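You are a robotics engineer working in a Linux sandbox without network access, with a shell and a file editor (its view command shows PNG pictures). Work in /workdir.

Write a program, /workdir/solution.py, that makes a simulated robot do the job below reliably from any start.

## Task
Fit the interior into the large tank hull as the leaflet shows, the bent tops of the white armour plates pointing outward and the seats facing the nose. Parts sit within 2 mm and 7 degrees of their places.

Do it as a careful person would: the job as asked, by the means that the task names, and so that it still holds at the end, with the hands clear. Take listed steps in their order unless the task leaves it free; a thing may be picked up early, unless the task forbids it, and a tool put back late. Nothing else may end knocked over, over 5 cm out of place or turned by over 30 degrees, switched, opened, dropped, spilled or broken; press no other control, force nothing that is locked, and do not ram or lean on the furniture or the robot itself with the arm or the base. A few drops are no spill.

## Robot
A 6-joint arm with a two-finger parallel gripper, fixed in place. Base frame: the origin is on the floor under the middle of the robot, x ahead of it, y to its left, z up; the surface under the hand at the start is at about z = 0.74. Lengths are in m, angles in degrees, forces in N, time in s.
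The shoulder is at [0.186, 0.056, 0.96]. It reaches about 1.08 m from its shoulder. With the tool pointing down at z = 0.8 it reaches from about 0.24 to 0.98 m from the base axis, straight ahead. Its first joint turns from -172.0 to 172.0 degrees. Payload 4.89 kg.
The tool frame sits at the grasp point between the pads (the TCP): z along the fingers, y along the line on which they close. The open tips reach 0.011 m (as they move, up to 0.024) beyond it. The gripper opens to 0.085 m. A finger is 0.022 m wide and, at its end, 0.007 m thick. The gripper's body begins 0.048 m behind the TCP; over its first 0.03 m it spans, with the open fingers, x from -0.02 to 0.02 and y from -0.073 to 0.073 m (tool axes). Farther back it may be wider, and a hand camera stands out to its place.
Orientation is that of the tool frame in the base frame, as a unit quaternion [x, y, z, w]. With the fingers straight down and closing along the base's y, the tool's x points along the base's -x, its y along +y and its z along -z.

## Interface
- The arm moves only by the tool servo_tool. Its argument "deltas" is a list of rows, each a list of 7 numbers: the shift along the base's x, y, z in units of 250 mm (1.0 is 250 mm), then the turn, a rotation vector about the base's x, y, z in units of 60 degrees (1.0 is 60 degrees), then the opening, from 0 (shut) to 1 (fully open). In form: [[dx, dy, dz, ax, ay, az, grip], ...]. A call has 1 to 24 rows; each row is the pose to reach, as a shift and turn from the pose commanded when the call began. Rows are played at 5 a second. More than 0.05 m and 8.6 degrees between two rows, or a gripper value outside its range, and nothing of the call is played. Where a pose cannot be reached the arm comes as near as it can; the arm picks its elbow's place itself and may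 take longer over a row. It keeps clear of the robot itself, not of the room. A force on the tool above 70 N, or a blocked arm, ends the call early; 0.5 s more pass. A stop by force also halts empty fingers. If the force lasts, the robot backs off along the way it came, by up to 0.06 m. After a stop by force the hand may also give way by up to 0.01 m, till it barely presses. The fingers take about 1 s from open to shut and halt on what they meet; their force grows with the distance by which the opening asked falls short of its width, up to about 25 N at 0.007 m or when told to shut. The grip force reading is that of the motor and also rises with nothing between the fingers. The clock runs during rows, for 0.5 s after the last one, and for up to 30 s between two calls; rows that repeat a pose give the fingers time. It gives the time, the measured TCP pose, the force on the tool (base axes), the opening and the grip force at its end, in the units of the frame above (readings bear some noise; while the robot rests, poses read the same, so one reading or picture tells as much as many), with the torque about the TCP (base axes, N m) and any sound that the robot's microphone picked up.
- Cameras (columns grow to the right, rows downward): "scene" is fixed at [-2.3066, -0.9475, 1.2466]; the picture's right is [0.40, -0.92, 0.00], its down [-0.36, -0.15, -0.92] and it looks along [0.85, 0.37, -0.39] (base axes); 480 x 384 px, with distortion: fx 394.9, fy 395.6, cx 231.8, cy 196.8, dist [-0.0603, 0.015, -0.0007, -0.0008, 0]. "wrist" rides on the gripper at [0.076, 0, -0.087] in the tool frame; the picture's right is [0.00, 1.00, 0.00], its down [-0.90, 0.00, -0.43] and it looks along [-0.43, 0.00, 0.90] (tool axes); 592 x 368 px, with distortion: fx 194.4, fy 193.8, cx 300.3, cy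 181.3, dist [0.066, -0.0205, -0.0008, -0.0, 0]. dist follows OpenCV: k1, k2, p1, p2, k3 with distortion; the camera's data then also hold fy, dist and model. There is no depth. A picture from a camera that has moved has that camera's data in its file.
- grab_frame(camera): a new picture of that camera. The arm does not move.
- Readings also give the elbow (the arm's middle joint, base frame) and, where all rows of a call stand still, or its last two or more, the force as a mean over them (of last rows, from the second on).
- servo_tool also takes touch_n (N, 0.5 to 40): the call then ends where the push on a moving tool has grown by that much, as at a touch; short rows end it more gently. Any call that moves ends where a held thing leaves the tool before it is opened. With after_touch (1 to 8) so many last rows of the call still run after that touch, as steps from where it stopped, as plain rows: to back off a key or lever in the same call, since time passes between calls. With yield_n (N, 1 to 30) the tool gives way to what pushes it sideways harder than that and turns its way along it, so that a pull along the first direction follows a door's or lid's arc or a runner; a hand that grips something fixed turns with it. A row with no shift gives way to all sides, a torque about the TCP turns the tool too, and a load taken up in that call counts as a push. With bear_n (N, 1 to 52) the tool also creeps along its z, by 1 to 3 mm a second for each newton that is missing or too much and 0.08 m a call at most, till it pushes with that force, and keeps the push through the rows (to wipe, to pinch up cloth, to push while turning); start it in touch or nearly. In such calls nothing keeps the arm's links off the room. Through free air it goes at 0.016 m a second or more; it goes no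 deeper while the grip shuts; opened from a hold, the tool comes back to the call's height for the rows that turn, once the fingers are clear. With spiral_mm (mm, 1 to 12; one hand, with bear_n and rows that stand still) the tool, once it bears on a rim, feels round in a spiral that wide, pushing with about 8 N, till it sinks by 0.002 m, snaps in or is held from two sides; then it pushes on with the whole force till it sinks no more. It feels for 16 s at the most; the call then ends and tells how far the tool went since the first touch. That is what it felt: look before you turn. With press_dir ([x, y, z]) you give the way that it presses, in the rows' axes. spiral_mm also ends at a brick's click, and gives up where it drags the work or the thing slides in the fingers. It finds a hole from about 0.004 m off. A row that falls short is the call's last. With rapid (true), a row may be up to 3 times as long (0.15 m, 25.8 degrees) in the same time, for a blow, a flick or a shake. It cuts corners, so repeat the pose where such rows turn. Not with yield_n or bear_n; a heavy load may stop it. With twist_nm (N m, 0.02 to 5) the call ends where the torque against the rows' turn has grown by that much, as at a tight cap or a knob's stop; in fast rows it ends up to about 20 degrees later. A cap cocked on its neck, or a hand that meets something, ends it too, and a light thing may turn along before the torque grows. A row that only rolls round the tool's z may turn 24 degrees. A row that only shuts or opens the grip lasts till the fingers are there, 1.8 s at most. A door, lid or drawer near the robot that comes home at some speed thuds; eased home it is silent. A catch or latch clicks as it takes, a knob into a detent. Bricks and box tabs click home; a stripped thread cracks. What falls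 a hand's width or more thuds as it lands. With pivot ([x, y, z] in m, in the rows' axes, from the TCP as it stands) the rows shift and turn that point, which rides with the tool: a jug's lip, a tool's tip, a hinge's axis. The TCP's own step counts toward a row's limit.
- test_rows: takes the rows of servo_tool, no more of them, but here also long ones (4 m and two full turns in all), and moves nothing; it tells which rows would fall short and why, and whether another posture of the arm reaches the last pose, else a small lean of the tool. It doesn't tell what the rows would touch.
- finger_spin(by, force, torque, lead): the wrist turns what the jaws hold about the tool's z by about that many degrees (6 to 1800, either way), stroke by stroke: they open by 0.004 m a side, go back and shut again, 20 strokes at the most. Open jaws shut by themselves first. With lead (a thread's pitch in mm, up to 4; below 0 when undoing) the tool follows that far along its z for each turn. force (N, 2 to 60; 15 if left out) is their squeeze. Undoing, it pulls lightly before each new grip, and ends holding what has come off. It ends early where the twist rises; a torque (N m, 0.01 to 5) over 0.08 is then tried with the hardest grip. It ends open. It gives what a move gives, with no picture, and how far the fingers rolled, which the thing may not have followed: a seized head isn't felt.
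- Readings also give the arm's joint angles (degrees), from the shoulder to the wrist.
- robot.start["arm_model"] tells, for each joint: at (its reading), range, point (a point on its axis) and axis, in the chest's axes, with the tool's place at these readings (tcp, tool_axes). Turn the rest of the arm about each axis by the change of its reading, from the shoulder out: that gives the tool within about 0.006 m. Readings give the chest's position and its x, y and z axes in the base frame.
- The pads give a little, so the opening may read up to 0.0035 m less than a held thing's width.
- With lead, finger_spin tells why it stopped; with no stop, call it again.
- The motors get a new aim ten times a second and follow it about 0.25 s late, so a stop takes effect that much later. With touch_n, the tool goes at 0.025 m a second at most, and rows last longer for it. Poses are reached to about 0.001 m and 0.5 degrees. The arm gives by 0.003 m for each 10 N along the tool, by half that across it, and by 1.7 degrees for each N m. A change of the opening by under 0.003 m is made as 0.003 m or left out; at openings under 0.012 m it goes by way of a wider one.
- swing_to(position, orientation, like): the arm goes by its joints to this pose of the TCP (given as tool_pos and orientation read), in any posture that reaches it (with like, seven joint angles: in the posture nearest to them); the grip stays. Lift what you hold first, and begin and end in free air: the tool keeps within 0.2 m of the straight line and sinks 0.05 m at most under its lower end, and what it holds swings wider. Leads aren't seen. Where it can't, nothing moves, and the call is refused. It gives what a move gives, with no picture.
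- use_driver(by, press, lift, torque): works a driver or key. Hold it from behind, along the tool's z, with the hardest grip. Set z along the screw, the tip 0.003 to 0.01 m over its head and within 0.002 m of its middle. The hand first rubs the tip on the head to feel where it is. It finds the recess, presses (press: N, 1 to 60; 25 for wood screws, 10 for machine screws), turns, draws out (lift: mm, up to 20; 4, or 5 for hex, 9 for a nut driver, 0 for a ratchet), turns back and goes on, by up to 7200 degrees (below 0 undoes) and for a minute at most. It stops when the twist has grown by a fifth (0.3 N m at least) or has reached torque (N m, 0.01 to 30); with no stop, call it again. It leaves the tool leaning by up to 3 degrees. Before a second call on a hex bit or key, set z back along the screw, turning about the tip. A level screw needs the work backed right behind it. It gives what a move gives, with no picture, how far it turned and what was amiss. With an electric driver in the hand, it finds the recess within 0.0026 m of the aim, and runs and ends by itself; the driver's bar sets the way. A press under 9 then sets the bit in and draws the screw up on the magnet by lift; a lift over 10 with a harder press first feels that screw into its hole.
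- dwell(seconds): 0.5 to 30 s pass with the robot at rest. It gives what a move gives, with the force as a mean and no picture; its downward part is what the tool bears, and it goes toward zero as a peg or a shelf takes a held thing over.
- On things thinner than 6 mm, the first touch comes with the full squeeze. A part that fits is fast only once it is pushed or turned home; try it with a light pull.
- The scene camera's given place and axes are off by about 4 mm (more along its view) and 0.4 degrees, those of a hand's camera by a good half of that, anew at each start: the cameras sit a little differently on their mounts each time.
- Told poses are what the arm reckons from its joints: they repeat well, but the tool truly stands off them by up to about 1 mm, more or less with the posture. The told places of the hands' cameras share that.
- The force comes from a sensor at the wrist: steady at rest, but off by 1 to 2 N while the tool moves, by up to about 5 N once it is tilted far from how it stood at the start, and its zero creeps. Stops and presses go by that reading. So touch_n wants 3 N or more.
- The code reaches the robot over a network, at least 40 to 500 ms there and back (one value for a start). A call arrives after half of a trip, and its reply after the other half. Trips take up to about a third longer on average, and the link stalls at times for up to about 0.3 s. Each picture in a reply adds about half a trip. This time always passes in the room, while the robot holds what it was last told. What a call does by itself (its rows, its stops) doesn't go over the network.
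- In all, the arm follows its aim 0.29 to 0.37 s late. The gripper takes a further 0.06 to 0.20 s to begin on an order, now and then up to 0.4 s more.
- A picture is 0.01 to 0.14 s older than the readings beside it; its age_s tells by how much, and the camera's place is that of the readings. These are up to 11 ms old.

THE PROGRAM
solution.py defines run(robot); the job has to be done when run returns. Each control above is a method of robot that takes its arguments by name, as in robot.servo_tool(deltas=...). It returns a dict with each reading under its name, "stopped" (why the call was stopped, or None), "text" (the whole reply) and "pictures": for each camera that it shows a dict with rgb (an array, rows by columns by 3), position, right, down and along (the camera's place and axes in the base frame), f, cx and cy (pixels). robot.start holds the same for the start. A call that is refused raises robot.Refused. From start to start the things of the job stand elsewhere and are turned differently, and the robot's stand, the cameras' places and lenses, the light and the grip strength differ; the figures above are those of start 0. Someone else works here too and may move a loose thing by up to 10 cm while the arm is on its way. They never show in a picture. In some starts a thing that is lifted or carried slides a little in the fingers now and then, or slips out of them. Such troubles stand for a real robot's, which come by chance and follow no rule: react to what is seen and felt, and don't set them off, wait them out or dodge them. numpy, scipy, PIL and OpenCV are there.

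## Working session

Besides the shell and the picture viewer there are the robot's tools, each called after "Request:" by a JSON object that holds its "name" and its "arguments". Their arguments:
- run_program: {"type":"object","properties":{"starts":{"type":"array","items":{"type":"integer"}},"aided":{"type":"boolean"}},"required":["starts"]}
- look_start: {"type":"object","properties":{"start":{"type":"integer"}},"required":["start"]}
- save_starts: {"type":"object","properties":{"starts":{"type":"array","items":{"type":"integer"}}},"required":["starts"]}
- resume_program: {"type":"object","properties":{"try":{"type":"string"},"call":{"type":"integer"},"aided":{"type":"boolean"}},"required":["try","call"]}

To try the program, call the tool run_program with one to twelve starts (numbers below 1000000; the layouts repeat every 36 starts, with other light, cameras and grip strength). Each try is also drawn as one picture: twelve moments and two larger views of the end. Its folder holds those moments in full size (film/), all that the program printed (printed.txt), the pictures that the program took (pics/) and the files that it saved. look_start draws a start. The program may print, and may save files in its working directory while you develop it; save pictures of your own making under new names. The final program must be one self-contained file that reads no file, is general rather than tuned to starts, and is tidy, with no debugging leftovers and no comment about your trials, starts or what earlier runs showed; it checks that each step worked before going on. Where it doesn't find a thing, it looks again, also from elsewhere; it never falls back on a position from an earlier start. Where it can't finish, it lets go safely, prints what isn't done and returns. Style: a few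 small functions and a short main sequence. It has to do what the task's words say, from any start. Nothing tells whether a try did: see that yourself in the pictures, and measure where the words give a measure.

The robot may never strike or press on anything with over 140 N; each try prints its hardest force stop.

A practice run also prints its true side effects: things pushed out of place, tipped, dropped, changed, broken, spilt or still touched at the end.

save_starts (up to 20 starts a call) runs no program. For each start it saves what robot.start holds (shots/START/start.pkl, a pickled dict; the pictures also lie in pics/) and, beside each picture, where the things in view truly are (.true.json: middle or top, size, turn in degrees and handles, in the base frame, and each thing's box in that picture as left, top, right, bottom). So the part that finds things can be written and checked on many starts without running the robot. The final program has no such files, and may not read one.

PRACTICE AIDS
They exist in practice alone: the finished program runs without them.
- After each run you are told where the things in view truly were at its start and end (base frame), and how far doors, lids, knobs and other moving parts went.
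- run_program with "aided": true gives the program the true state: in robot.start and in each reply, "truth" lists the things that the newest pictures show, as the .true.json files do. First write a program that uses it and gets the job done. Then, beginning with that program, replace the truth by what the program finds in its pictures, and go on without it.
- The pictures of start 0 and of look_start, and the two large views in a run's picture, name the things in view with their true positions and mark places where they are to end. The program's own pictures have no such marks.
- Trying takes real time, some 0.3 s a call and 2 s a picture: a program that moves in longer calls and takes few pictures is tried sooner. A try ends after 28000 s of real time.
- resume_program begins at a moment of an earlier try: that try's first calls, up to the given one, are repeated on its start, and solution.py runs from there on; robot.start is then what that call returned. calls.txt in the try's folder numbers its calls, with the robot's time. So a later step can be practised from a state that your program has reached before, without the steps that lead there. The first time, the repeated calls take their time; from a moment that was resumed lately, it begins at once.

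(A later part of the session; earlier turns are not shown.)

```bash
cd /workdir; ls; wc -l src/*.py *.py; cat dev.py rec.py m_survey.py
```

```text
ba.py
cal0.npy
cal6.pkl
dev.py
fs.py
lab.py
leaf.py
lib.py
m_survey.py
o1.txt
o2.txt
paints.pkl
pics
rec.py
runs
shots
solution.py
src
start0
t.py
t2.py
t3.py
tf.py
util.py
v
  224 src/a_geometry.py
   96 src/b_models.py
  127 src/c_arm.py
  165 src/d_edges.py
  192 src/e_find.py
   46 ba.py
    5 dev.py
   30 fs.py
   29 lab.py
   26 leaf.py
   71 lib.py
   23 m_survey.py
   19 rec.py
  618 solution.py
   13 t.py
   26 t2.py
   33 t3.py
   19 tf.py
   37 util.py
 1799 total
import glob,sys,os
def build(tail,out='solution.py',upto='z'):
    s=''.join(open(f).read() for f in sorted(glob.glob('/workdir/src/[a-y]_*.py')) if os.path.basename(f)[0]<=upto)
    open(out,'w').write(s+''.join(open(t).read() for t in tail))
if __name__=='__main__': build(sys.argv[1:])


import pickle, time


class Recorder:
    def __init__(self, robot):
        self.robot, self.start, self.Refused, self.log = robot, robot.start, robot.Refused, [('start', {}, robot.start, time.time())]

    def __getattr__(self, name):
        def call(**kw):
            t = time.time()
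            reply = getattr(self.robot, name)(**kw)
            self.log.append((name, kw, reply, time.time() - t))
            return reply
        return call

    def save(self, **extra):
        pickle.dump((self.log, extra), open('log.pkl', 'wb'))


def run(robot):
    robot = Recorder(robot)
    arm = Arm(robot)
    try:
        find_hull(arm)
        study_hull(arm)
        print(arm.bench[:3, 3].round(1), rotvec(arm.bench).round(2))
        stations = [(x, -190, -90) for x in (0, -200, -400)] + [(x, 90, 90) for x in (-400, -200, 0, 200, 400)] + [(x, -190, -90) for x in (400, 200)]
        for x, y, heading in stations:
            options = [(abs(h) + abs(l) + back, h, l, back) for h in range(-90, 91, 15) for l in (0, -10, 10, -20) for back in (0, 30, 60, 90, 120, 150)]
            for _, h, l, back in sorted(options):
                tool = upright((0, 0, 0), heading + h, l)
                eye = np.array([x, y, 250.]) + back * unit(inv(arm.bench)[:3, 3] * (1, 1, 0) - (x, y, 0))
                tool[:3, 3] = eye - (tool @ MOUNT)[:3, 3]
                if arm.reaches(tool):
                    break
            ok = arm.move(tool)
            arm.picture()
            ok or print('stopped', x, y)
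    finally:
        robot.save(bench=arm.bench, eye=arm.eye_error)
```

```bash
cd /workdir; cat src/a_geometry.py src/b_models.py
```

```text
"""Fits the interior into the tank hull in the order of the leaflet.

Lengths are in mm and angles in degrees. Places are given in the bench frame:
its origin is on the mat under the hull's middle, x points to the nose, z up.
"""
from functools import lru_cache
from itertools import product

import cv2
import numpy as np
from numpy.linalg import inv, norm
from scipy.spatial import ConvexHull
from scipy.spatial.transform import Rotation

X, Y, Z = np.eye(3)


class Trouble(Exception):
    """A step did not work."""


# ---------------------------------------------------------------- geometry

def pose(shift=(0, 0, 0), turn=(0, 0, 0)):
    """Pose matrices from shifts and rotation vectors, one or many."""
    shift, turn = np.broadcast_arrays(np.asarray(shift, float), np.asarray(turn, float))
    out = np.zeros(shift.shape[:-1] + (4, 4))
    out[..., :3, :3] = Rotation.from_rotvec(np.radians(turn).reshape(-1, 3)).as_matrix().reshape(*turn.shape, 3)
    out[..., :3, 3], out[..., 3, 3] = shift, 1
    return out


def apply(at, points):
    return points @ at[..., :3, :3].swapaxes(-1, -2) + at[..., None, :3, 3]


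def rotvec(at):
    return np.degrees(Rotation.from_matrix(at[..., :3, :3]).as_rotvec())


def nudged(at, shift, turn=(0, 0, 0), about=(0, 0, 0)):
    """The pose, shifted and turned along the outer axes about one of its own points."""
    pivot = at[:3, :3] @ about + at[:3, 3]
    return pose(pivot + shift, turn) @ pose(-pivot) @ at


def unit(v):
    return v / np.maximum(norm(v, axis=-1, keepdims=True), 1e-9)


def angle(a, b):
    return np.degrees(np.arccos(np.clip((unit(a) * unit(b)).sum(-1), -1, 1)))


def sphere(count):
    height, turn = np.linspace(-1, 1, 2 * count + 1)[1::2], 2.39996 * np.arange(count)
    return np.array([np.sqrt(1 - height ** 2) * np.cos(turn), np.sqrt(1 - height ** 2) * np.sin(turn), height]).T


BEARINGS = sphere(200)


class Solid:
    """A convex piece of one paint."""

    def __init__(self, corners, paint):
        corners = np.asarray(corners, float)
        hull = ConvexHull(corners)
        self.paint, self.corners, self.volume = paint, corners[hull.vertices], hull.volume
        self.lo, self.hi = corners.min(0), corners.max(0)
        planes, face = np.unique(hull.equations.round(5) + 0., axis=0, return_inverse=True)
        self.normals, self.offsets = planes[:, :3], -planes[:, 3]
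        self.triangles = corners[hull.simplices], self.normals[face]
        self.edges = [(*corners[np.delete(hull.simplices[i], k)], *self.normals[face[[i, j]]])
                      for i, near in enumerate(hull.neighbors) for k, j in enumerate(near)
                      if i < j and face[i] != face[j]]

    def gap(self, points):
        return (points @ self.normals.T - self.offsets).max(-1)


def span(value):
    return (-value, value) if np.isscalar(value) else value


def box(x, y, z, paint, bevel=0):
    """A box from three ranges; a single number is a half width."""
    corners = np.array(list(product(span(x), span(y), span(z))), float)
    inward = np.sign(corners.mean(0) - corners) * bevel
    return Solid(np.vstack([corners + inward * (1 - axis) for axis in (X, Y, Z)]), paint)


def prism(axis, length, outline, paint):
    return Solid([np.insert(np.array(p, float), axis, end) for p in outline for end in span(length)], paint)


def drum(axis, length, middle, radius, paint, sides=24):
    turn = np.arange(sides) * 2 * np.pi / sides
    return prism(axis, length, middle + radius * np.c_[np.cos(turn), np.sin(turn)], paint)


def mirrored(solids, axis=1):
    return solids + [Solid(s.corners * (1 - 2 * np.eye(3)[axis]), s.paint) for s in solids]


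class Shape:
    """A rigid union of solids."""

    def __init__(self, solids):
        self.solids = solids
        self.corners = np.vstack([s.corners for s in solids])
        self.lo, self.hi = self.corners.min(0), self.corners.max(0)
        self.middle = (self.lo + self.hi) / 2
        self.radius = norm(self.corners - self.middle, axis=1).max()
        self.centre = np.average([s.corners.mean(0) for s in solids], 0, [s.volume for s in solids])

    def gap(self, points):
        return np.min([s.gap(points) for s in self.solids], 0)

    @lru_cache(None)
    def outline(self, step):
        """Points on the edges: place, direction, the normals of both faces, paint."""
        rows, paints = [], []
        for solid in self.solids:
            for a, b, left, right in solid.edges:
                count = max(1, round(norm(b - a) / step))
                rows += [(a + (b - a) * (k + .5) / count, unit(b - a), left, right) for k in range(count)]
                paints += [solid.paint] * count
        rows = np.array(rows)
        bare = np.all([self.gap(rows[:, 0] + .05 * unit(a * rows[:, 2] + b * rows[:, 3])) > 0
                       for a, b in ((1, 1), (1, -.3), (-.3, 1))], 0)
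        return (*rows[bare].swapaxes(0, 1), np.array(paints)[bare])

    @lru_cache(None)
    def skin(self, step):
        """Points on the surface, about a step apart: place, normal times area, paint."""
        rows, paints = [], []
        for solid in self.solids:
            corners, normals = solid.triangles
            for normal in solid.normals:
                face = corners[normals @ normal > .99999]
                sides = (face - np.roll(face, 1, 1)).reshape(-1, 3)
                u = unit(np.cross(normal, np.eye(3)[np.abs(normal).argmin()])) if len(sides) else X
                axes = np.array([u, np.cross(normal, u)])
                flat = face.reshape(-1, 3) @ axes.T
                count = np.maximum(1, np.round(np.ptp(flat, axis=0) / step)).astype(int)
                cell = np.ptp(flat, axis=0) / count
                grid = (flat.min(0) + (np.argwhere(np.ones(count)) + .5) * cell) @ axes + face[0, 0] @ normal * normal
                grid = grid[solid.gap(grid) < .01]
                rows += [(point, normal * cell.prod()) for point in grid]
                paints += [solid.paint] * len(grid)
        rows = np.array(rows)
        bare = self.gap(rows[:, 0] + .05 * unit(rows[:, 1])) > 0
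        return rows[bare, 0], rows[bare, 1], np.array(paints)[bare]

    @lru_cache(None)
    def exposure(self, step):
        """Which points of the skin can be seen from each of the BEARINGS."""
        points = self.skin(step)[0]
        eyes = self.middle + 300 * BEARINGS
        return np.array([(1 - cast(eye, points - eye, [Body(self)])[0]) * 300 < .3 for eye in eyes])

    @lru_cache(None)
    def rests(self):
        """The turns in which it lies still on a flat top."""
        faces, sides = ConvexHull(self.corners - self.centre).equations, []
        for down in (-Z, X, -X, Y, -Y, Z):
            for _ in range(6):
                down = faces[(faces[:, :3] @ down / -faces[:, 3]).argmax(), :3]
            if all(angle(down, side) > 15 for side in sides):
                sides.append(down)
        return np.array([pose(turn=unit(np.cross(down + 1e-6 * Y, -Z)) * angle(down, -Z)) for down in sides])


class Body:
    def __init__(self, shape, at=np.eye(4)):
        self.shape, self.at = shape, at

    @property
    def middle(self):
        return self.at[:3, :3] @ self.shape.middle + self.at[:3, 3]


def gap(points, bodies, reach=15, hollow=()):
    """Each point's distance from the nearest body, up to reach; solids of the hollow paints don't count."""
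    flat = points.reshape(-1, 3)
    out = np.full(len(flat), float(reach))
    lo, hi = flat.min(0) - reach, flat.max(0) + reach
    for body in bodies:
        corners = apply(body.at, body.shape.corners)
        low, high = corners.min(0), corners.max(0)
        if (low > hi).any() or (high < lo).any():
            continue
        near = np.flatnonzero(((flat > low - reach) & (flat < high + reach)).all(1))
        local = apply(inv(body.at), flat[near])
        for solid in (solid for solid in body.shape.solids if solid.paint not in hollow):
            k = np.flatnonzero(((local > solid.lo - reach) & (local < solid.hi + reach)).all(1))
            out[near[k]] = np.minimum(out[near[k]], solid.gap(local[k]))
    return out.reshape(points.shape[:-1])


def cast(origin, rays, bodies):
    """How far along each ray the first body lies, in ray lengths, and its paint there."""
    depth, paint = np.full(len(rays), np.inf), np.zeros(len(rays), int)
    heading = unit(rays)

    def towards(headings, offset, radius):
        return np.flatnonzero(headings @ offset > np.sqrt(max(offset @ offset - radius ** 2, 0))
                              - 1e9 * (norm(offset) < radius))

    for body in bodies:
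        near = towards(heading, body.middle - origin, body.shape.radius)
        if not len(near):
            continue
        start = (origin - body.at[:3, 3]) @ body.at[:3, :3]
        local, local_heading = rays[near] @ body.at[:3, :3], heading[near] @ body.at[:3, :3]
        for solid in body.shape.solids:
            k = towards(local_heading, (solid.lo + solid.hi) / 2 - start, norm(solid.hi - solid.lo) / 2)
            slope = solid.normals @ local[k].T + 1e-12
            cross = (solid.offsets - solid.normals @ start)[:, None] / slope
            enter = np.where(slope < 0, cross, 0).max(0)
            hit = (enter > 0) & (enter < np.where(slope > 0, cross, np.inf).min(0)) & (enter < depth[near[k]])
            depth[near[k[hit]]], paint[near[k[hit]]] = enter[hit], solid.paint
    return depth, paint


# ---------------------------------------------------------------- what the things look like

ANY, WHITE, RED, BROWN, OLIVE, DARK, METAL, GREY, MAT, WOOD, TAPE, RACK, GREEN, TYRE, RIM, FLOOR, SIDE, HAND = range(18)

# Lightness, warmth and greenness of each paint against the mean of mat and table, then their spreads.
PAINTS = {WHITE: (20, 9, -2, 50, 3, 1.3), RED: (-69, 48, -32, 40, 6, 4), BROWN: (-48, 30, -9, 32, 5, 2.2),
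          OLIVE: (-80, 17, 14, 32, 9, 4.5), DARK: (-74, 6, -5, 36, 4.5, 2.5), METAL: (-16, 4, -3, 55, 14, 5),
          GREY: (-48, 6, -2, 30, 4, 3), MAT: (-35, -26, -2, 45, 4, 1.8), WOOD: (10, 27, 2, 28, 3, 1.6),
          TAPE: (35, 15, 1, 25, 2.5, 1.3), RACK: (-25, 27, 1, 50, 5, 2.5), GREEN: (-76, 18, 16, 45, 4, 4),
          TYRE: (-80, 9, 1, 40, 5, 7), RIM: (-25, 6, -2, 35, 2.5, 2.5), FLOOR: (-30, 4, -4, 25, 2, 1.5)}


def plate(half):
    return [box(half, 2, (0, 56), WHITE), box(half, (2, 10.8), (54.2, 56), WHITE),
            box(half, (9.2, 10.8), (45.4, 54.2), WHITE)]


SHAPES = {name: Shape(solids) for name, solids in {
    'gearbox': [box(15.2, 20.6, (0, 41), METAL), drum(1, 14.4, (0, 46), 6, DARK, 16)] + mirrored([
        drum(1, (20.6, 26.5), (0, 27), 8, METAL, 12), drum(1, (26.5, 30), (0, 27), 14.9, GREY),
        drum(1, (30, 42), (0, 27), 15.2, BROWN), drum(1, (42, 45.5), (0, 27), 14.9, GREY)]),
    'engine': [box(32, 12, (0, 9.5), DARK), box(39.5, 15.5, (9.5, 30), METAL),
               drum(2, (30, 52.7), (0, 0), 6, GREY, 16), drum(2, (52.7, 60), (0, 0), 3, GREY, 12)] + mirrored([
        prism(0, 35, [(3, 30), (16, 30), (21, 44), (8.2, 46)], METAL),
        box(35.7, (8.3, 19.7), (44.5, 50.8), DARK, 1.2), box(32.6, (17, 22.9), (33.8, 42.2), BROWN)]),
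    'air cleaner': [drum(2, (0, 10), (0, 0), 16, RED, 32), drum(2, (10, 11), (0, 0), 17, RED, 32),
                    drum(2, (11, 13.6), (0, 0), 2.4, METAL, 6)],
    'radiator': [box(38, 4.8, (0, 53.7), DARK), drum(2, (53.7, 55.3), (0, 0), 2.8, ANY, 12)],
    'locker': [box(11, 28, (0, 20.5), OLIVE), box(8.6, 25, (20.5, 20.9), DARK)],
    'seat': [box(13, 13, (0, 12), DARK), box((-13, -11.8), 10.8, (12, 40), DARK),
             box((-8, 13), 12.1, (12, 18.2), BROWN, 1.1), box((-11.8, -6.2), 12.8, (17.5, 44), BROWN, 1.1)],
    'fan bulkhead': [box(2, 56, (0, 54), RED), drum(0, 4.4, (0, 31.7), 18.5, GREY)],
    'engine bulkhead': [box(2, 56, (0, 54), WHITE), box(2.3, (-16, 16), (12, 47), GREY)]
    + mirrored([box(2.3, (22, 50), (18, 46), GREY)]),
    'long plate': plate(26), 'medium plate': plate(20), 'short plate': plate(15)}.items()}

FLOOR_Z = 29

# Sockets in the hull, in the leaflet's order: part, x, y, turn, the foot's half sizes, the rim's height.
SOCKETS = [('gearbox', -143, 0, 0, 15, 20, 5), ('engine', -58, 0, 0, 32, 12, 5),
           *[('radiator', -58, y, 0, 38, 5, 7) for y in (44, -44)],
           *[('locker', x, 0, 0, 11, 28, 5) for x in (28, 70)],
           *[('seat', 122, y, 0, 13, 13, 5) for y in (21, -21)],
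           ('engine bulkhead', -6, 0, 0, 2, 52, 8), ('fan bulkhead', -112, 0, 0, 2, 52, 8),
           *[(name + ' plate', x, y, turn, half, 2, 8) for y, turn in ((46, 0), (-46, 180))
             for name, x, half in (('long', 30, 26), ('medium', 83, 20), ('short', 126, 15))]]

# Wooden racks on the mat: part, x, y, the foot's half sizes.
RACKS = [('long plate', -190, -153, 26, 2), ('short plate', -112, -153, 15, 2), ('medium plate', -40, -153, 20, 2),
         ('long plate', 40, -153, 26, 2), ('medium plate', 115, -153, 20, 2), ('short plate', 185, -153, 15, 2),
         ('radiator', -335, 21, 38, 5), ('radiator', -335, 75, 38, 5),
         ('fan bulkhead', -245, 25, 2, 56), ('engine bulkhead', 245, 25, 2, 56)]


def block(x, y, half_x, half_y, wall, z, paint):
    return box((x - half_x - wall, x + half_x + wall), (y - half_y - wall, y + half_y + wall), z, paint)


RIMS = [block(x, y, a, b, 2.6, (FLOOR_Z, FLOOR_Z + h), RIM) for _, x, y, _, a, b, h in SOCKETS]
HULL = Shape([*RIMS, box((-163, 146), 59, (25, FLOOR_Z), FLOOR),
              prism(1, 59, [(-163, 29), (-163, 25), (-185, 53), (-180, 53)], GREEN),
              prism(1, 59, [(146, 29), (146, 25), (158, 25), (190, 53), (182, 53)], GREEN)] + mirrored([
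    prism(1, (58.8, 62), [(-163, 25), (158, 25), (190, 53), (176, 66), (-178, 66), (-185, 53)], GREEN),
    drum(1, (67, 89), (-167, 49), 19, METAL, 16), drum(1, (67, 87), (168, 51), 15, GREEN, 16),
    *[drum(1, (67, 89), (x, 26), 26, TYRE, 16) for x in (-116, -62, -8, 56, 112)]]))
STANDS = Shape([block(x, y, a, b, 5.6, (0, 10), RACK) for _, x, y, a, b in RACKS]
               + mirrored([box(150, (89.5, 99.5), (0, 10), RACK)]))
TABLE = Shape([box((-560, 440), (-245, 450), (-40, -8), WOOD), box((440, 900), (-245, 450), (-40, -8), SIDE),
               box(400, (-195, 105), (-8, -.5), RACK), box(399.5, (-194.5, 104.5), (-.5, 0), MAT),
               box((-385, -215), (-194, -179), (0, .1), TAPE)])
LEAFLET = Shape([prism(0, (-135, 295), [(140, -8), (140, 0), (296, 262), (345, 262), (345, -8)], ANY)])
FIXTURES = [Body(shape) for shape in (HULL, STANDS, TABLE, LEAFLET)]

# The hand, in the tool frame.
DOWN = pose(turn=180 * X)
MOUNT = pose((75.65, 0, -86.15)) @ pose(turn=-25.48 * Y) @ pose(turn=90 * Z)


def tip(opening):
    """How far the finger tips stand beyond the tool's point."""
    return np.sqrt(57.5 ** 2 - (opening / 2 - 5.6) ** 2) - 33


@lru_cache(None)
def hand_shape(opening):
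    y, z = opening / 2, tip(opening)
    return Shape(mirrored([
        box(11, (y, y + 7.5), (z - 38, z), HAND),
        prism(0, 8, [(y + 7, z - 3), (y + 11, z - 12), (y + 14, z - 38), (y + 7, z - 38)], HAND),
        prism(0, 14, [(y + 1, z - 37), (y + 9, z - 33), (y + 31, z - 47), (y + 31, z - 56), (y + 1, z - 50)], HAND),
        prism(0, 19.5, [(y + 1, z - 42), (y + 10, z - 39), (y + 31, z - 52), (67, -70), (67, -95), (6, -80)], HAND)]) + [
        Solid([(x * a, y * b, h) for x, y, h in ((31, 14, -59.5), (38, 38, -76), (38, 38, -290))
               for a in (-1, 1) for b in (-1, 1)], HAND),
        box((38, 98), 20, (-122, -76), HAND)])
```

```bash
cd /workdir; cat src/c_arm.py src/d_edges.py
```

```text
# ---------------------------------------------------------------- the arm and its camera

SHOULDER, UPPER_ARM, FOREARM, SIDESTEP, WRIST_LINK, TOOL_LENGTH = np.array([60, 0, 960]), 425, 392, 134, 100, 242


def posture(tool):
    """For tool poses in the base frame: wrist joints, their axis, roll angle, and whether the arm gets there."""
    along = tool[..., :3, 2]
    centre = tool[..., :3, 3] - TOOL_LENGTH * along - SHOULDER
    distance = np.maximum(norm(centre[..., :2], axis=-1), SIDESTEP)
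    swing = np.arctan2(centre[..., 1], centre[..., 0]) - np.arcsin(SIDESTEP / distance)
    out = np.stack([np.cos(swing), np.sin(swing), 0 * swing], -1)
    side = np.cross(Z, out)
    link = unit(np.cross(side, along))
    wrist = centre + WRIST_LINK * link
    forward, stretch = (wrist * out).sum(-1), np.hypot((wrist * out).sum(-1), wrist[..., 2])
    roll = np.degrees(np.arctan2((link * tool[..., :3, 1]).sum(-1), (link * tool[..., :3, 0]).sum(-1)))
    good = ((stretch < UPPER_ARM + FOREARM - 8) & (stretch > 230) & (forward > 120)
            & (np.abs(angle(side, along) - 90) < 68) & (np.abs(roll) < 168))
    return centre + SHOULDER, wrist + SHOULDER, link, roll, good


def between(start, end, share):
    """Tool poses in the base frame on a straight line, rolling the way that the last joint allows."""
    rolls = posture(np.array([start, end]))[3]
    lean = unit(np.cross(start[:3, 2], end[:3, 2])) * angle(start[:3, 2], end[:3, 2])
    path = pose(start[:3, 3] + np.outer(share, end[:3, 3] - start[:3, 3]), np.outer(share, lean))
    path[:, :3, :3] = path[:, :3, :3] @ start[:3, :3]
    return path @ pose(turn=np.outer(posture(path)[3] - rolls[0] - share * (rolls[1] - rolls[0]), Z))


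class Arm:
    def __init__(self, robot):
        self.robot, self.bench, self.eye_error, self.grip = robot, np.eye(4), np.eye(4), 85
        self.cast_of_light = np.zeros(3)
        self.note(robot.start)

    def note(self, reply):
        self.told = pose(1000 * np.array(reply['tool_pos']), Rotation.from_quat(reply['orientation']).as_rotvec(True))
        self.opening, self.force = 1000 * reply['opening'], np.array(reply['force'])
        return not reply['stopped']

    @property
    def at(self):
        return inv(self.bench) @ self.told

    def reaches(self, tool):
        return posture(self.bench @ tool)[4]

    def play(self, path, **options):
        """Sends base-frame poses as rows; false if the arm was stopped."""
        for first in range(0, len(path), 24):
            rows = path[first:first + 24]
            deltas = np.c_[(rows[:, :3, 3] - self.told[:3, 3]) / 250, rotvec(rows @ inv(self.told)) / 60,
                           np.full(len(rows), np.clip(self.grip / 85, 0, 1))]
            if not self.note(self.robot.servo_tool(deltas=deltas.tolist(), **options)):
                return False
        return True

    def move(self, *goals, step=45, turn_step=8., **options):
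        """Goes through the goals in straight lines, slowing down at each."""
        path, start = [], self.told
        for goal in goals:
            end = self.bench @ goal
            fine = between(start, end, np.linspace(0, 1, 21))
            size = 20 * max(norm(np.diff(fine[:, :3, 3], axis=0), axis=1).max() / step,
                            norm(rotvec(fine[1:] @ inv(fine[:-1])), axis=1).max() / turn_step)
            strides = np.r_[.5, np.ones(int(np.ceil(max(size - .9, 0)))), .4]
            path, start = path + list(between(start, end, strides.cumsum() / strides.sum())), end
        return self.play(np.array(path), **options)

    def picture(self):
        view = View(self, self.robot.grab_frame(camera='wrist')['pictures']['wrist'])
        self.told = view.told @ inv(MOUNT)
        return view


@lru_cache(None)
def straightening(f, fy, cx, cy, dist, size):
    lens = np.array([[f, 0, cx], [0, fy, cy], [0, 0, 1]])
    fine = np.array([[2 * f, 0, 2 * cx + .5], [0, 2 * f, 2 * cy + .5], [0, 0, 1]])
    return cv2.initUndistortRectifyMap(lens, np.array(dist), None, fine, (2 * size[1], 2 * size[0]), cv2.CV_32FC1)


class View:
    """A wrist picture, freed of distortion and enlarged twice for finding edges."""

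    def __init__(self, arm, picture):
        self.arm, self.opening = arm, arm.opening
        self.f, self.centre = picture['f'], np.array([picture['cx'], picture['cy']])
        self.size = np.array(picture['rgb'].shape[1::-1])
        maps = straightening(self.f, picture['fy'], *self.centre, tuple(picture['dist']), picture['rgb'].shape)
        self.fine = cv2.remap(picture['rgb'], *maps, cv2.INTER_CUBIC, borderMode=cv2.BORDER_REPLICATE)
        axes = np.array([picture[name] for name in ('right', 'down', 'along')]).T
        self.told = pose(1000 * np.array(picture['position']), Rotation.from_matrix(axes).as_rotvec(True))

    @property
    def at(self):
        return inv(self.arm.bench) @ self.told @ self.arm.eye_error

    @property
    def hand(self):
        return Body(hand_shape(round(self.opening)), inv(self.arm.bench) @ self.told @ inv(MOUNT))

    def flatten(self, local):
        return local[..., :2] / np.maximum(local[..., 2:], 1) * self.f + self.centre

    def pixels(self, points):
        return self.flatten(apply(inv(self.at), points))

    def inside(self, pixels, border=3):
        return ((pixels > border) & (pixels < self.size - 1 - border)).all(-1)

    def behind_hand(self, pixels):
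        rays = np.dstack([(pixels - self.centre) / self.f, np.ones(pixels.shape[:2])]) @ self.at[:3, :3].T
        return np.isfinite(cast(self.at[:3, 3], rays.reshape(-1, 3), [self.hand])[0]).reshape(pixels.shape[:2])

    def sees(self, points, bodies):
        eye = self.at[:3, 3]
        reach = cast(eye, points - eye, [*bodies, self.hand])[0]
        return self.inside(self.pixels(points)) & ((1 - reach) * norm(points - eye, axis=1) < .5)

    def colours(self, pixels):
        spots = (2 * pixels + .5).astype(np.float32)
        return cv2.remap(self.fine, spots[..., 0], spots[..., 1], cv2.INTER_LINEAR).astype(np.float32)


# ---------------------------------------------------------------- fitting models to the edges in pictures

def edge_marks(view, body, others, reach, slide=0):
    """Points on the body's visible edges, their normals in the picture, the pixels where they show,
    and which were found. With slide, all are first shifted together by up to that many pixels."""
    points, along, left, right, paint = body.shape.outline(2)
    sight = apply(inv(body.at), view.at[None, :3, 3]) - points
    facing = (sight * left).sum(1) > 0, (sight * right).sum(1) > 0
    keep = (facing[0] ^ facing[1]) | (facing[0] & ((left * right).sum(1) < .65))
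    rim = paint == RIM
    if rim.any():
        keep &= rim & (left[:, 2] + right[:, 2] > .5)
    keep[keep] = view.sees(apply(body.at, points[keep]), [body, *others])
    points, along, rim, outward = points[keep], along[keep], rim[keep], (left + right - np.outer(rim, Z))[keep]
    if not len(points):
        return points, points[:, :2], points[:, :2], rim
    start, ahead, beside = (view.pixels(apply(body.at, points + d)) for d in (0, along, outward))
    normal = unit(ahead - start) @ [[0, 1], [-1, 0]]
    normal *= np.sign((normal * (beside - start)).sum(1) + 1e-9)[:, None]

    def contrast(spots):
        change = view.colours(spots - .5 * normal[:, None]) - view.colours(spots + .5 * normal[:, None])
        return np.where(rim[:, None], change.mean(2), norm(change, axis=2) / 1.7)

    if slide:
        shifts = np.argwhere(np.ones((4 * slide + 1,) * 2)) / 2 - slide
        start = start + shifts[np.clip(contrast(start[:, None] + shifts), -25, 25).sum(0).argmax()]
    offsets = np.arange(-reach - .25, reach + .26, .25)
    spots = start[:, None] + offsets[:, None] * normal[:, None]
    sideways = .7 * normal[:, None, ::-1] * (1, -1)
    strength = sum(contrast(spots + k * sideways) for k in (-1, 0, 1)) / 3
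    before, here, after = strength[:, :-2], strength[:, 1:-1], strength[:, 2:]
    merit = np.where((here >= before) & (here > after) & (here > 4), here * np.exp(-(offsets[1:-1] / reach) ** 2), 0)
    best = np.arange(len(points)), merit.argmax(1)
    bend = np.minimum(before[best] - 2 * here[best] + after[best], -1e-6)
    offset = offsets[1:-1][best[1]] + .125 * np.clip((before[best] - after[best]) / bend, -1, 1)
    return points, normal, start + offset[:, None] * normal, merit[best] > 0


def solve(misses, freedom, scale):
    """The small change, of about the size of freedom, that makes the misses least; stray ones count little."""
    freedom = np.asarray(freedom, float)
    base = misses(0 * freedom)
    slopes = np.array([(misses(d) - base) * 100 for d in np.diag(freedom / 100)]).T
    change = 0 * freedom
    for _ in range(8):
        weights = 1 / (1 + ((base + slopes @ change) / scale) ** 2)
        change = -np.linalg.solve(slopes.T * weights @ slopes + np.eye(len(freedom)), slopes.T @ (weights * base))
    return change * freedom


def misses(pixels, marks):
    _, normal, seen, found = marks
    return ((pixels - seen) * normal).sum(1)[found]


def fit_edges(views, body, others, rounds, freedom=(3, 3, 3, 5, 5, 5), axes=np.eye(3)):
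    """The body moved onto its edges in the pictures, the share of them that fits, and their marks."""
    for reach, slide in rounds:
        marks = [edge_marks(view, body, others, reach, slide) for view in views]

        def moved(x):
            return nudged(body.at, axes @ x[:3], axes @ x[3:], body.shape.middle)

        def off(x):
            return np.concatenate([misses(view.pixels(apply(moved(x), m[0])), m) for view, m in zip(views, marks)])

        change = solve(off, freedom, reach / 3)
        share = (np.abs(off(change)) < .6).sum() / max(sum(len(m[0]) for m in marks), 1)
        body = Body(body.shape, moved(change))
    return body, share, marks


# ---------------------------------------------------------------- finding the hull

def bench_in(view, table_z):
    """The bench frame that best explains the hull's bright rims in one picture."""
    cell, count = 2., 560
    spots = (np.stack(np.meshgrid(np.arange(count), np.arange(count)), -1) - count / 2) * cell + view.at[:2, 3]
    points = np.dstack([spots, np.full((count, count), table_z + 43)])
    pixels = view.pixels(points)
    light = np.log(view.colours(pixels).mean(2) + 20)
    detail = np.clip(light - cv2.GaussianBlur(light, (0, 0), 2), -.2, .2) * (view.inside(pixels) & ~view.behind_hand(pixels))
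    best = 0, np.eye(4)
    for turn in np.arange(0, 360, 1.5):
        pattern = np.zeros((180, 180), np.float32)
        for rim in RIMS:
            (a, b), (c, d) = rim.lo[:2] + 1.3, rim.hi[:2] - 1.3
            corners = apply(pose(turn=turn * Z), np.array([(a, b, 0), (c, b, 0), (c, d, 0), (a, d, 0)]))
            cv2.polylines(pattern, [np.int32(16 * (corners[:, :2] / cell + 90))], True, 1, 1, cv2.LINE_8, 4)
        pattern = cv2.GaussianBlur(pattern, (0, 0), .7) - cv2.GaussianBlur(pattern, (0, 0), 2)
        _, score, _, (i, j) = cv2.minMaxLoc(cv2.matchTemplate(detail, pattern / norm(pattern), cv2.TM_CCORR))
        if score > best[0]:
            best = score, pose((*spots[j + 90, i + 90], table_z + 8), turn * Z)
    return best[1]


def find_rims(view):
    """Where the rims show in one picture, the share of their edges that fits, and the marks."""
    best = None, -1, None
    for z in (0, -4, 4, -8, 8):
        rounds = (3, 9), (3, 2), (2, 0), (1, 0)
        fit = fit_edges([view], Body(HULL, pose(z * Z)), [], rounds, (5, 5, 5, .2, .2, 1))
        best = max(best, fit, key=lambda f: f[1])
        if best[1] > .75:
            break
    return best


def calibrate(arm, views, bench_freedom):
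    """Corrects the bench frame and the camera's mount from pictures of the rims."""
    marks = [(view, found[0]) for view in views for _, share, found in [find_rims(view)] if share > .6]
    if len(marks) < 3:
        raise Trouble('the hull does not look as expected')

    def changed(x):
        return arm.bench @ pose(x[:3], x[3] * Z), arm.eye_error @ pose(x[4:7], x[7:])

    def off(x):
        bench, eye_error = changed(x)
        return np.concatenate([misses(view.flatten(apply(inv(view.told @ eye_error) @ bench, m[0])), m)
                               for view, m in marks]) / 10

    for _ in range(2):
        arm.bench, arm.eye_error = changed(solve(off, [*bench_freedom, 3, 3, 5, .3, .3, .3], 1))
    return off(np.zeros(10)).std() * 10, len(marks)


def upright(place, heading, lean=0, side=0):
    """The tool pointing down, its camera toward the heading; lean tips the camera's side down."""
    zero = 0 * np.asarray(heading + lean + side, float)[..., None]
    turns = [pose(turn=zero + np.multiply.outer(a, axis)) for a, axis in ((heading, Z), (lean, Y), (side, X))]
    return pose(place) @ turns[0] @ turns[1] @ turns[2] @ DOWN


def find_hull(arm, table_z=740):
    """Sets the bench frame. Each picture tells where to look next; if that fails, the camera looks round."""
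    view = View(arm, arm.robot.start['pictures']['wrist'])
    guess, ahead = bench_in(view, table_z)[:3, 3], arm.told[:3, 3]
    for swing in (None, None, 0, None, 40, None, -40, None, 80, None, -80, None):
        middle = guess if swing is None else apply(pose(turn=swing * Z), ahead[None] * 1.3)[0]
        facing = np.degrees(np.arctan2(middle[1], middle[0]))
        arm.bench, distance = np.eye(4), np.clip(norm(middle[:2]), 450, 800)
        arm.move(pose(turn=facing * Z) @ upright((distance + 20, 0, table_z + 270), 180))
        view = arm.picture()
        arm.bench = bench_in(view, table_z)
        guess = arm.bench[:3, 3]
        if norm(guess[:2] - middle[:2]) < 150 and find_rims(view)[1] > .6:
            return
    raise Trouble('the hull was not found')


def study_hull(arm):
    """Looks at the rims from four sides, which tells how the camera really sits on the hand."""
    views = []
    for place, heading, lean in (((0, 30, 130), -90, 15), ((-20, 0, 125), 180, -15),
                                 ((20, -50, 130), 105, 15), ((10, 0, 125), 0, -15)):
        tools = upright(place, heading + np.array([0, 15, -15, 30, -30, 45, -45]), lean)
        if arm.reaches(tools).any():
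            arm.move(tools[arm.reaches(tools).argmax()])
            views.append(arm.picture())
    calibrate(arm, views, (5, 5, 1.5, 2))
    return views
```

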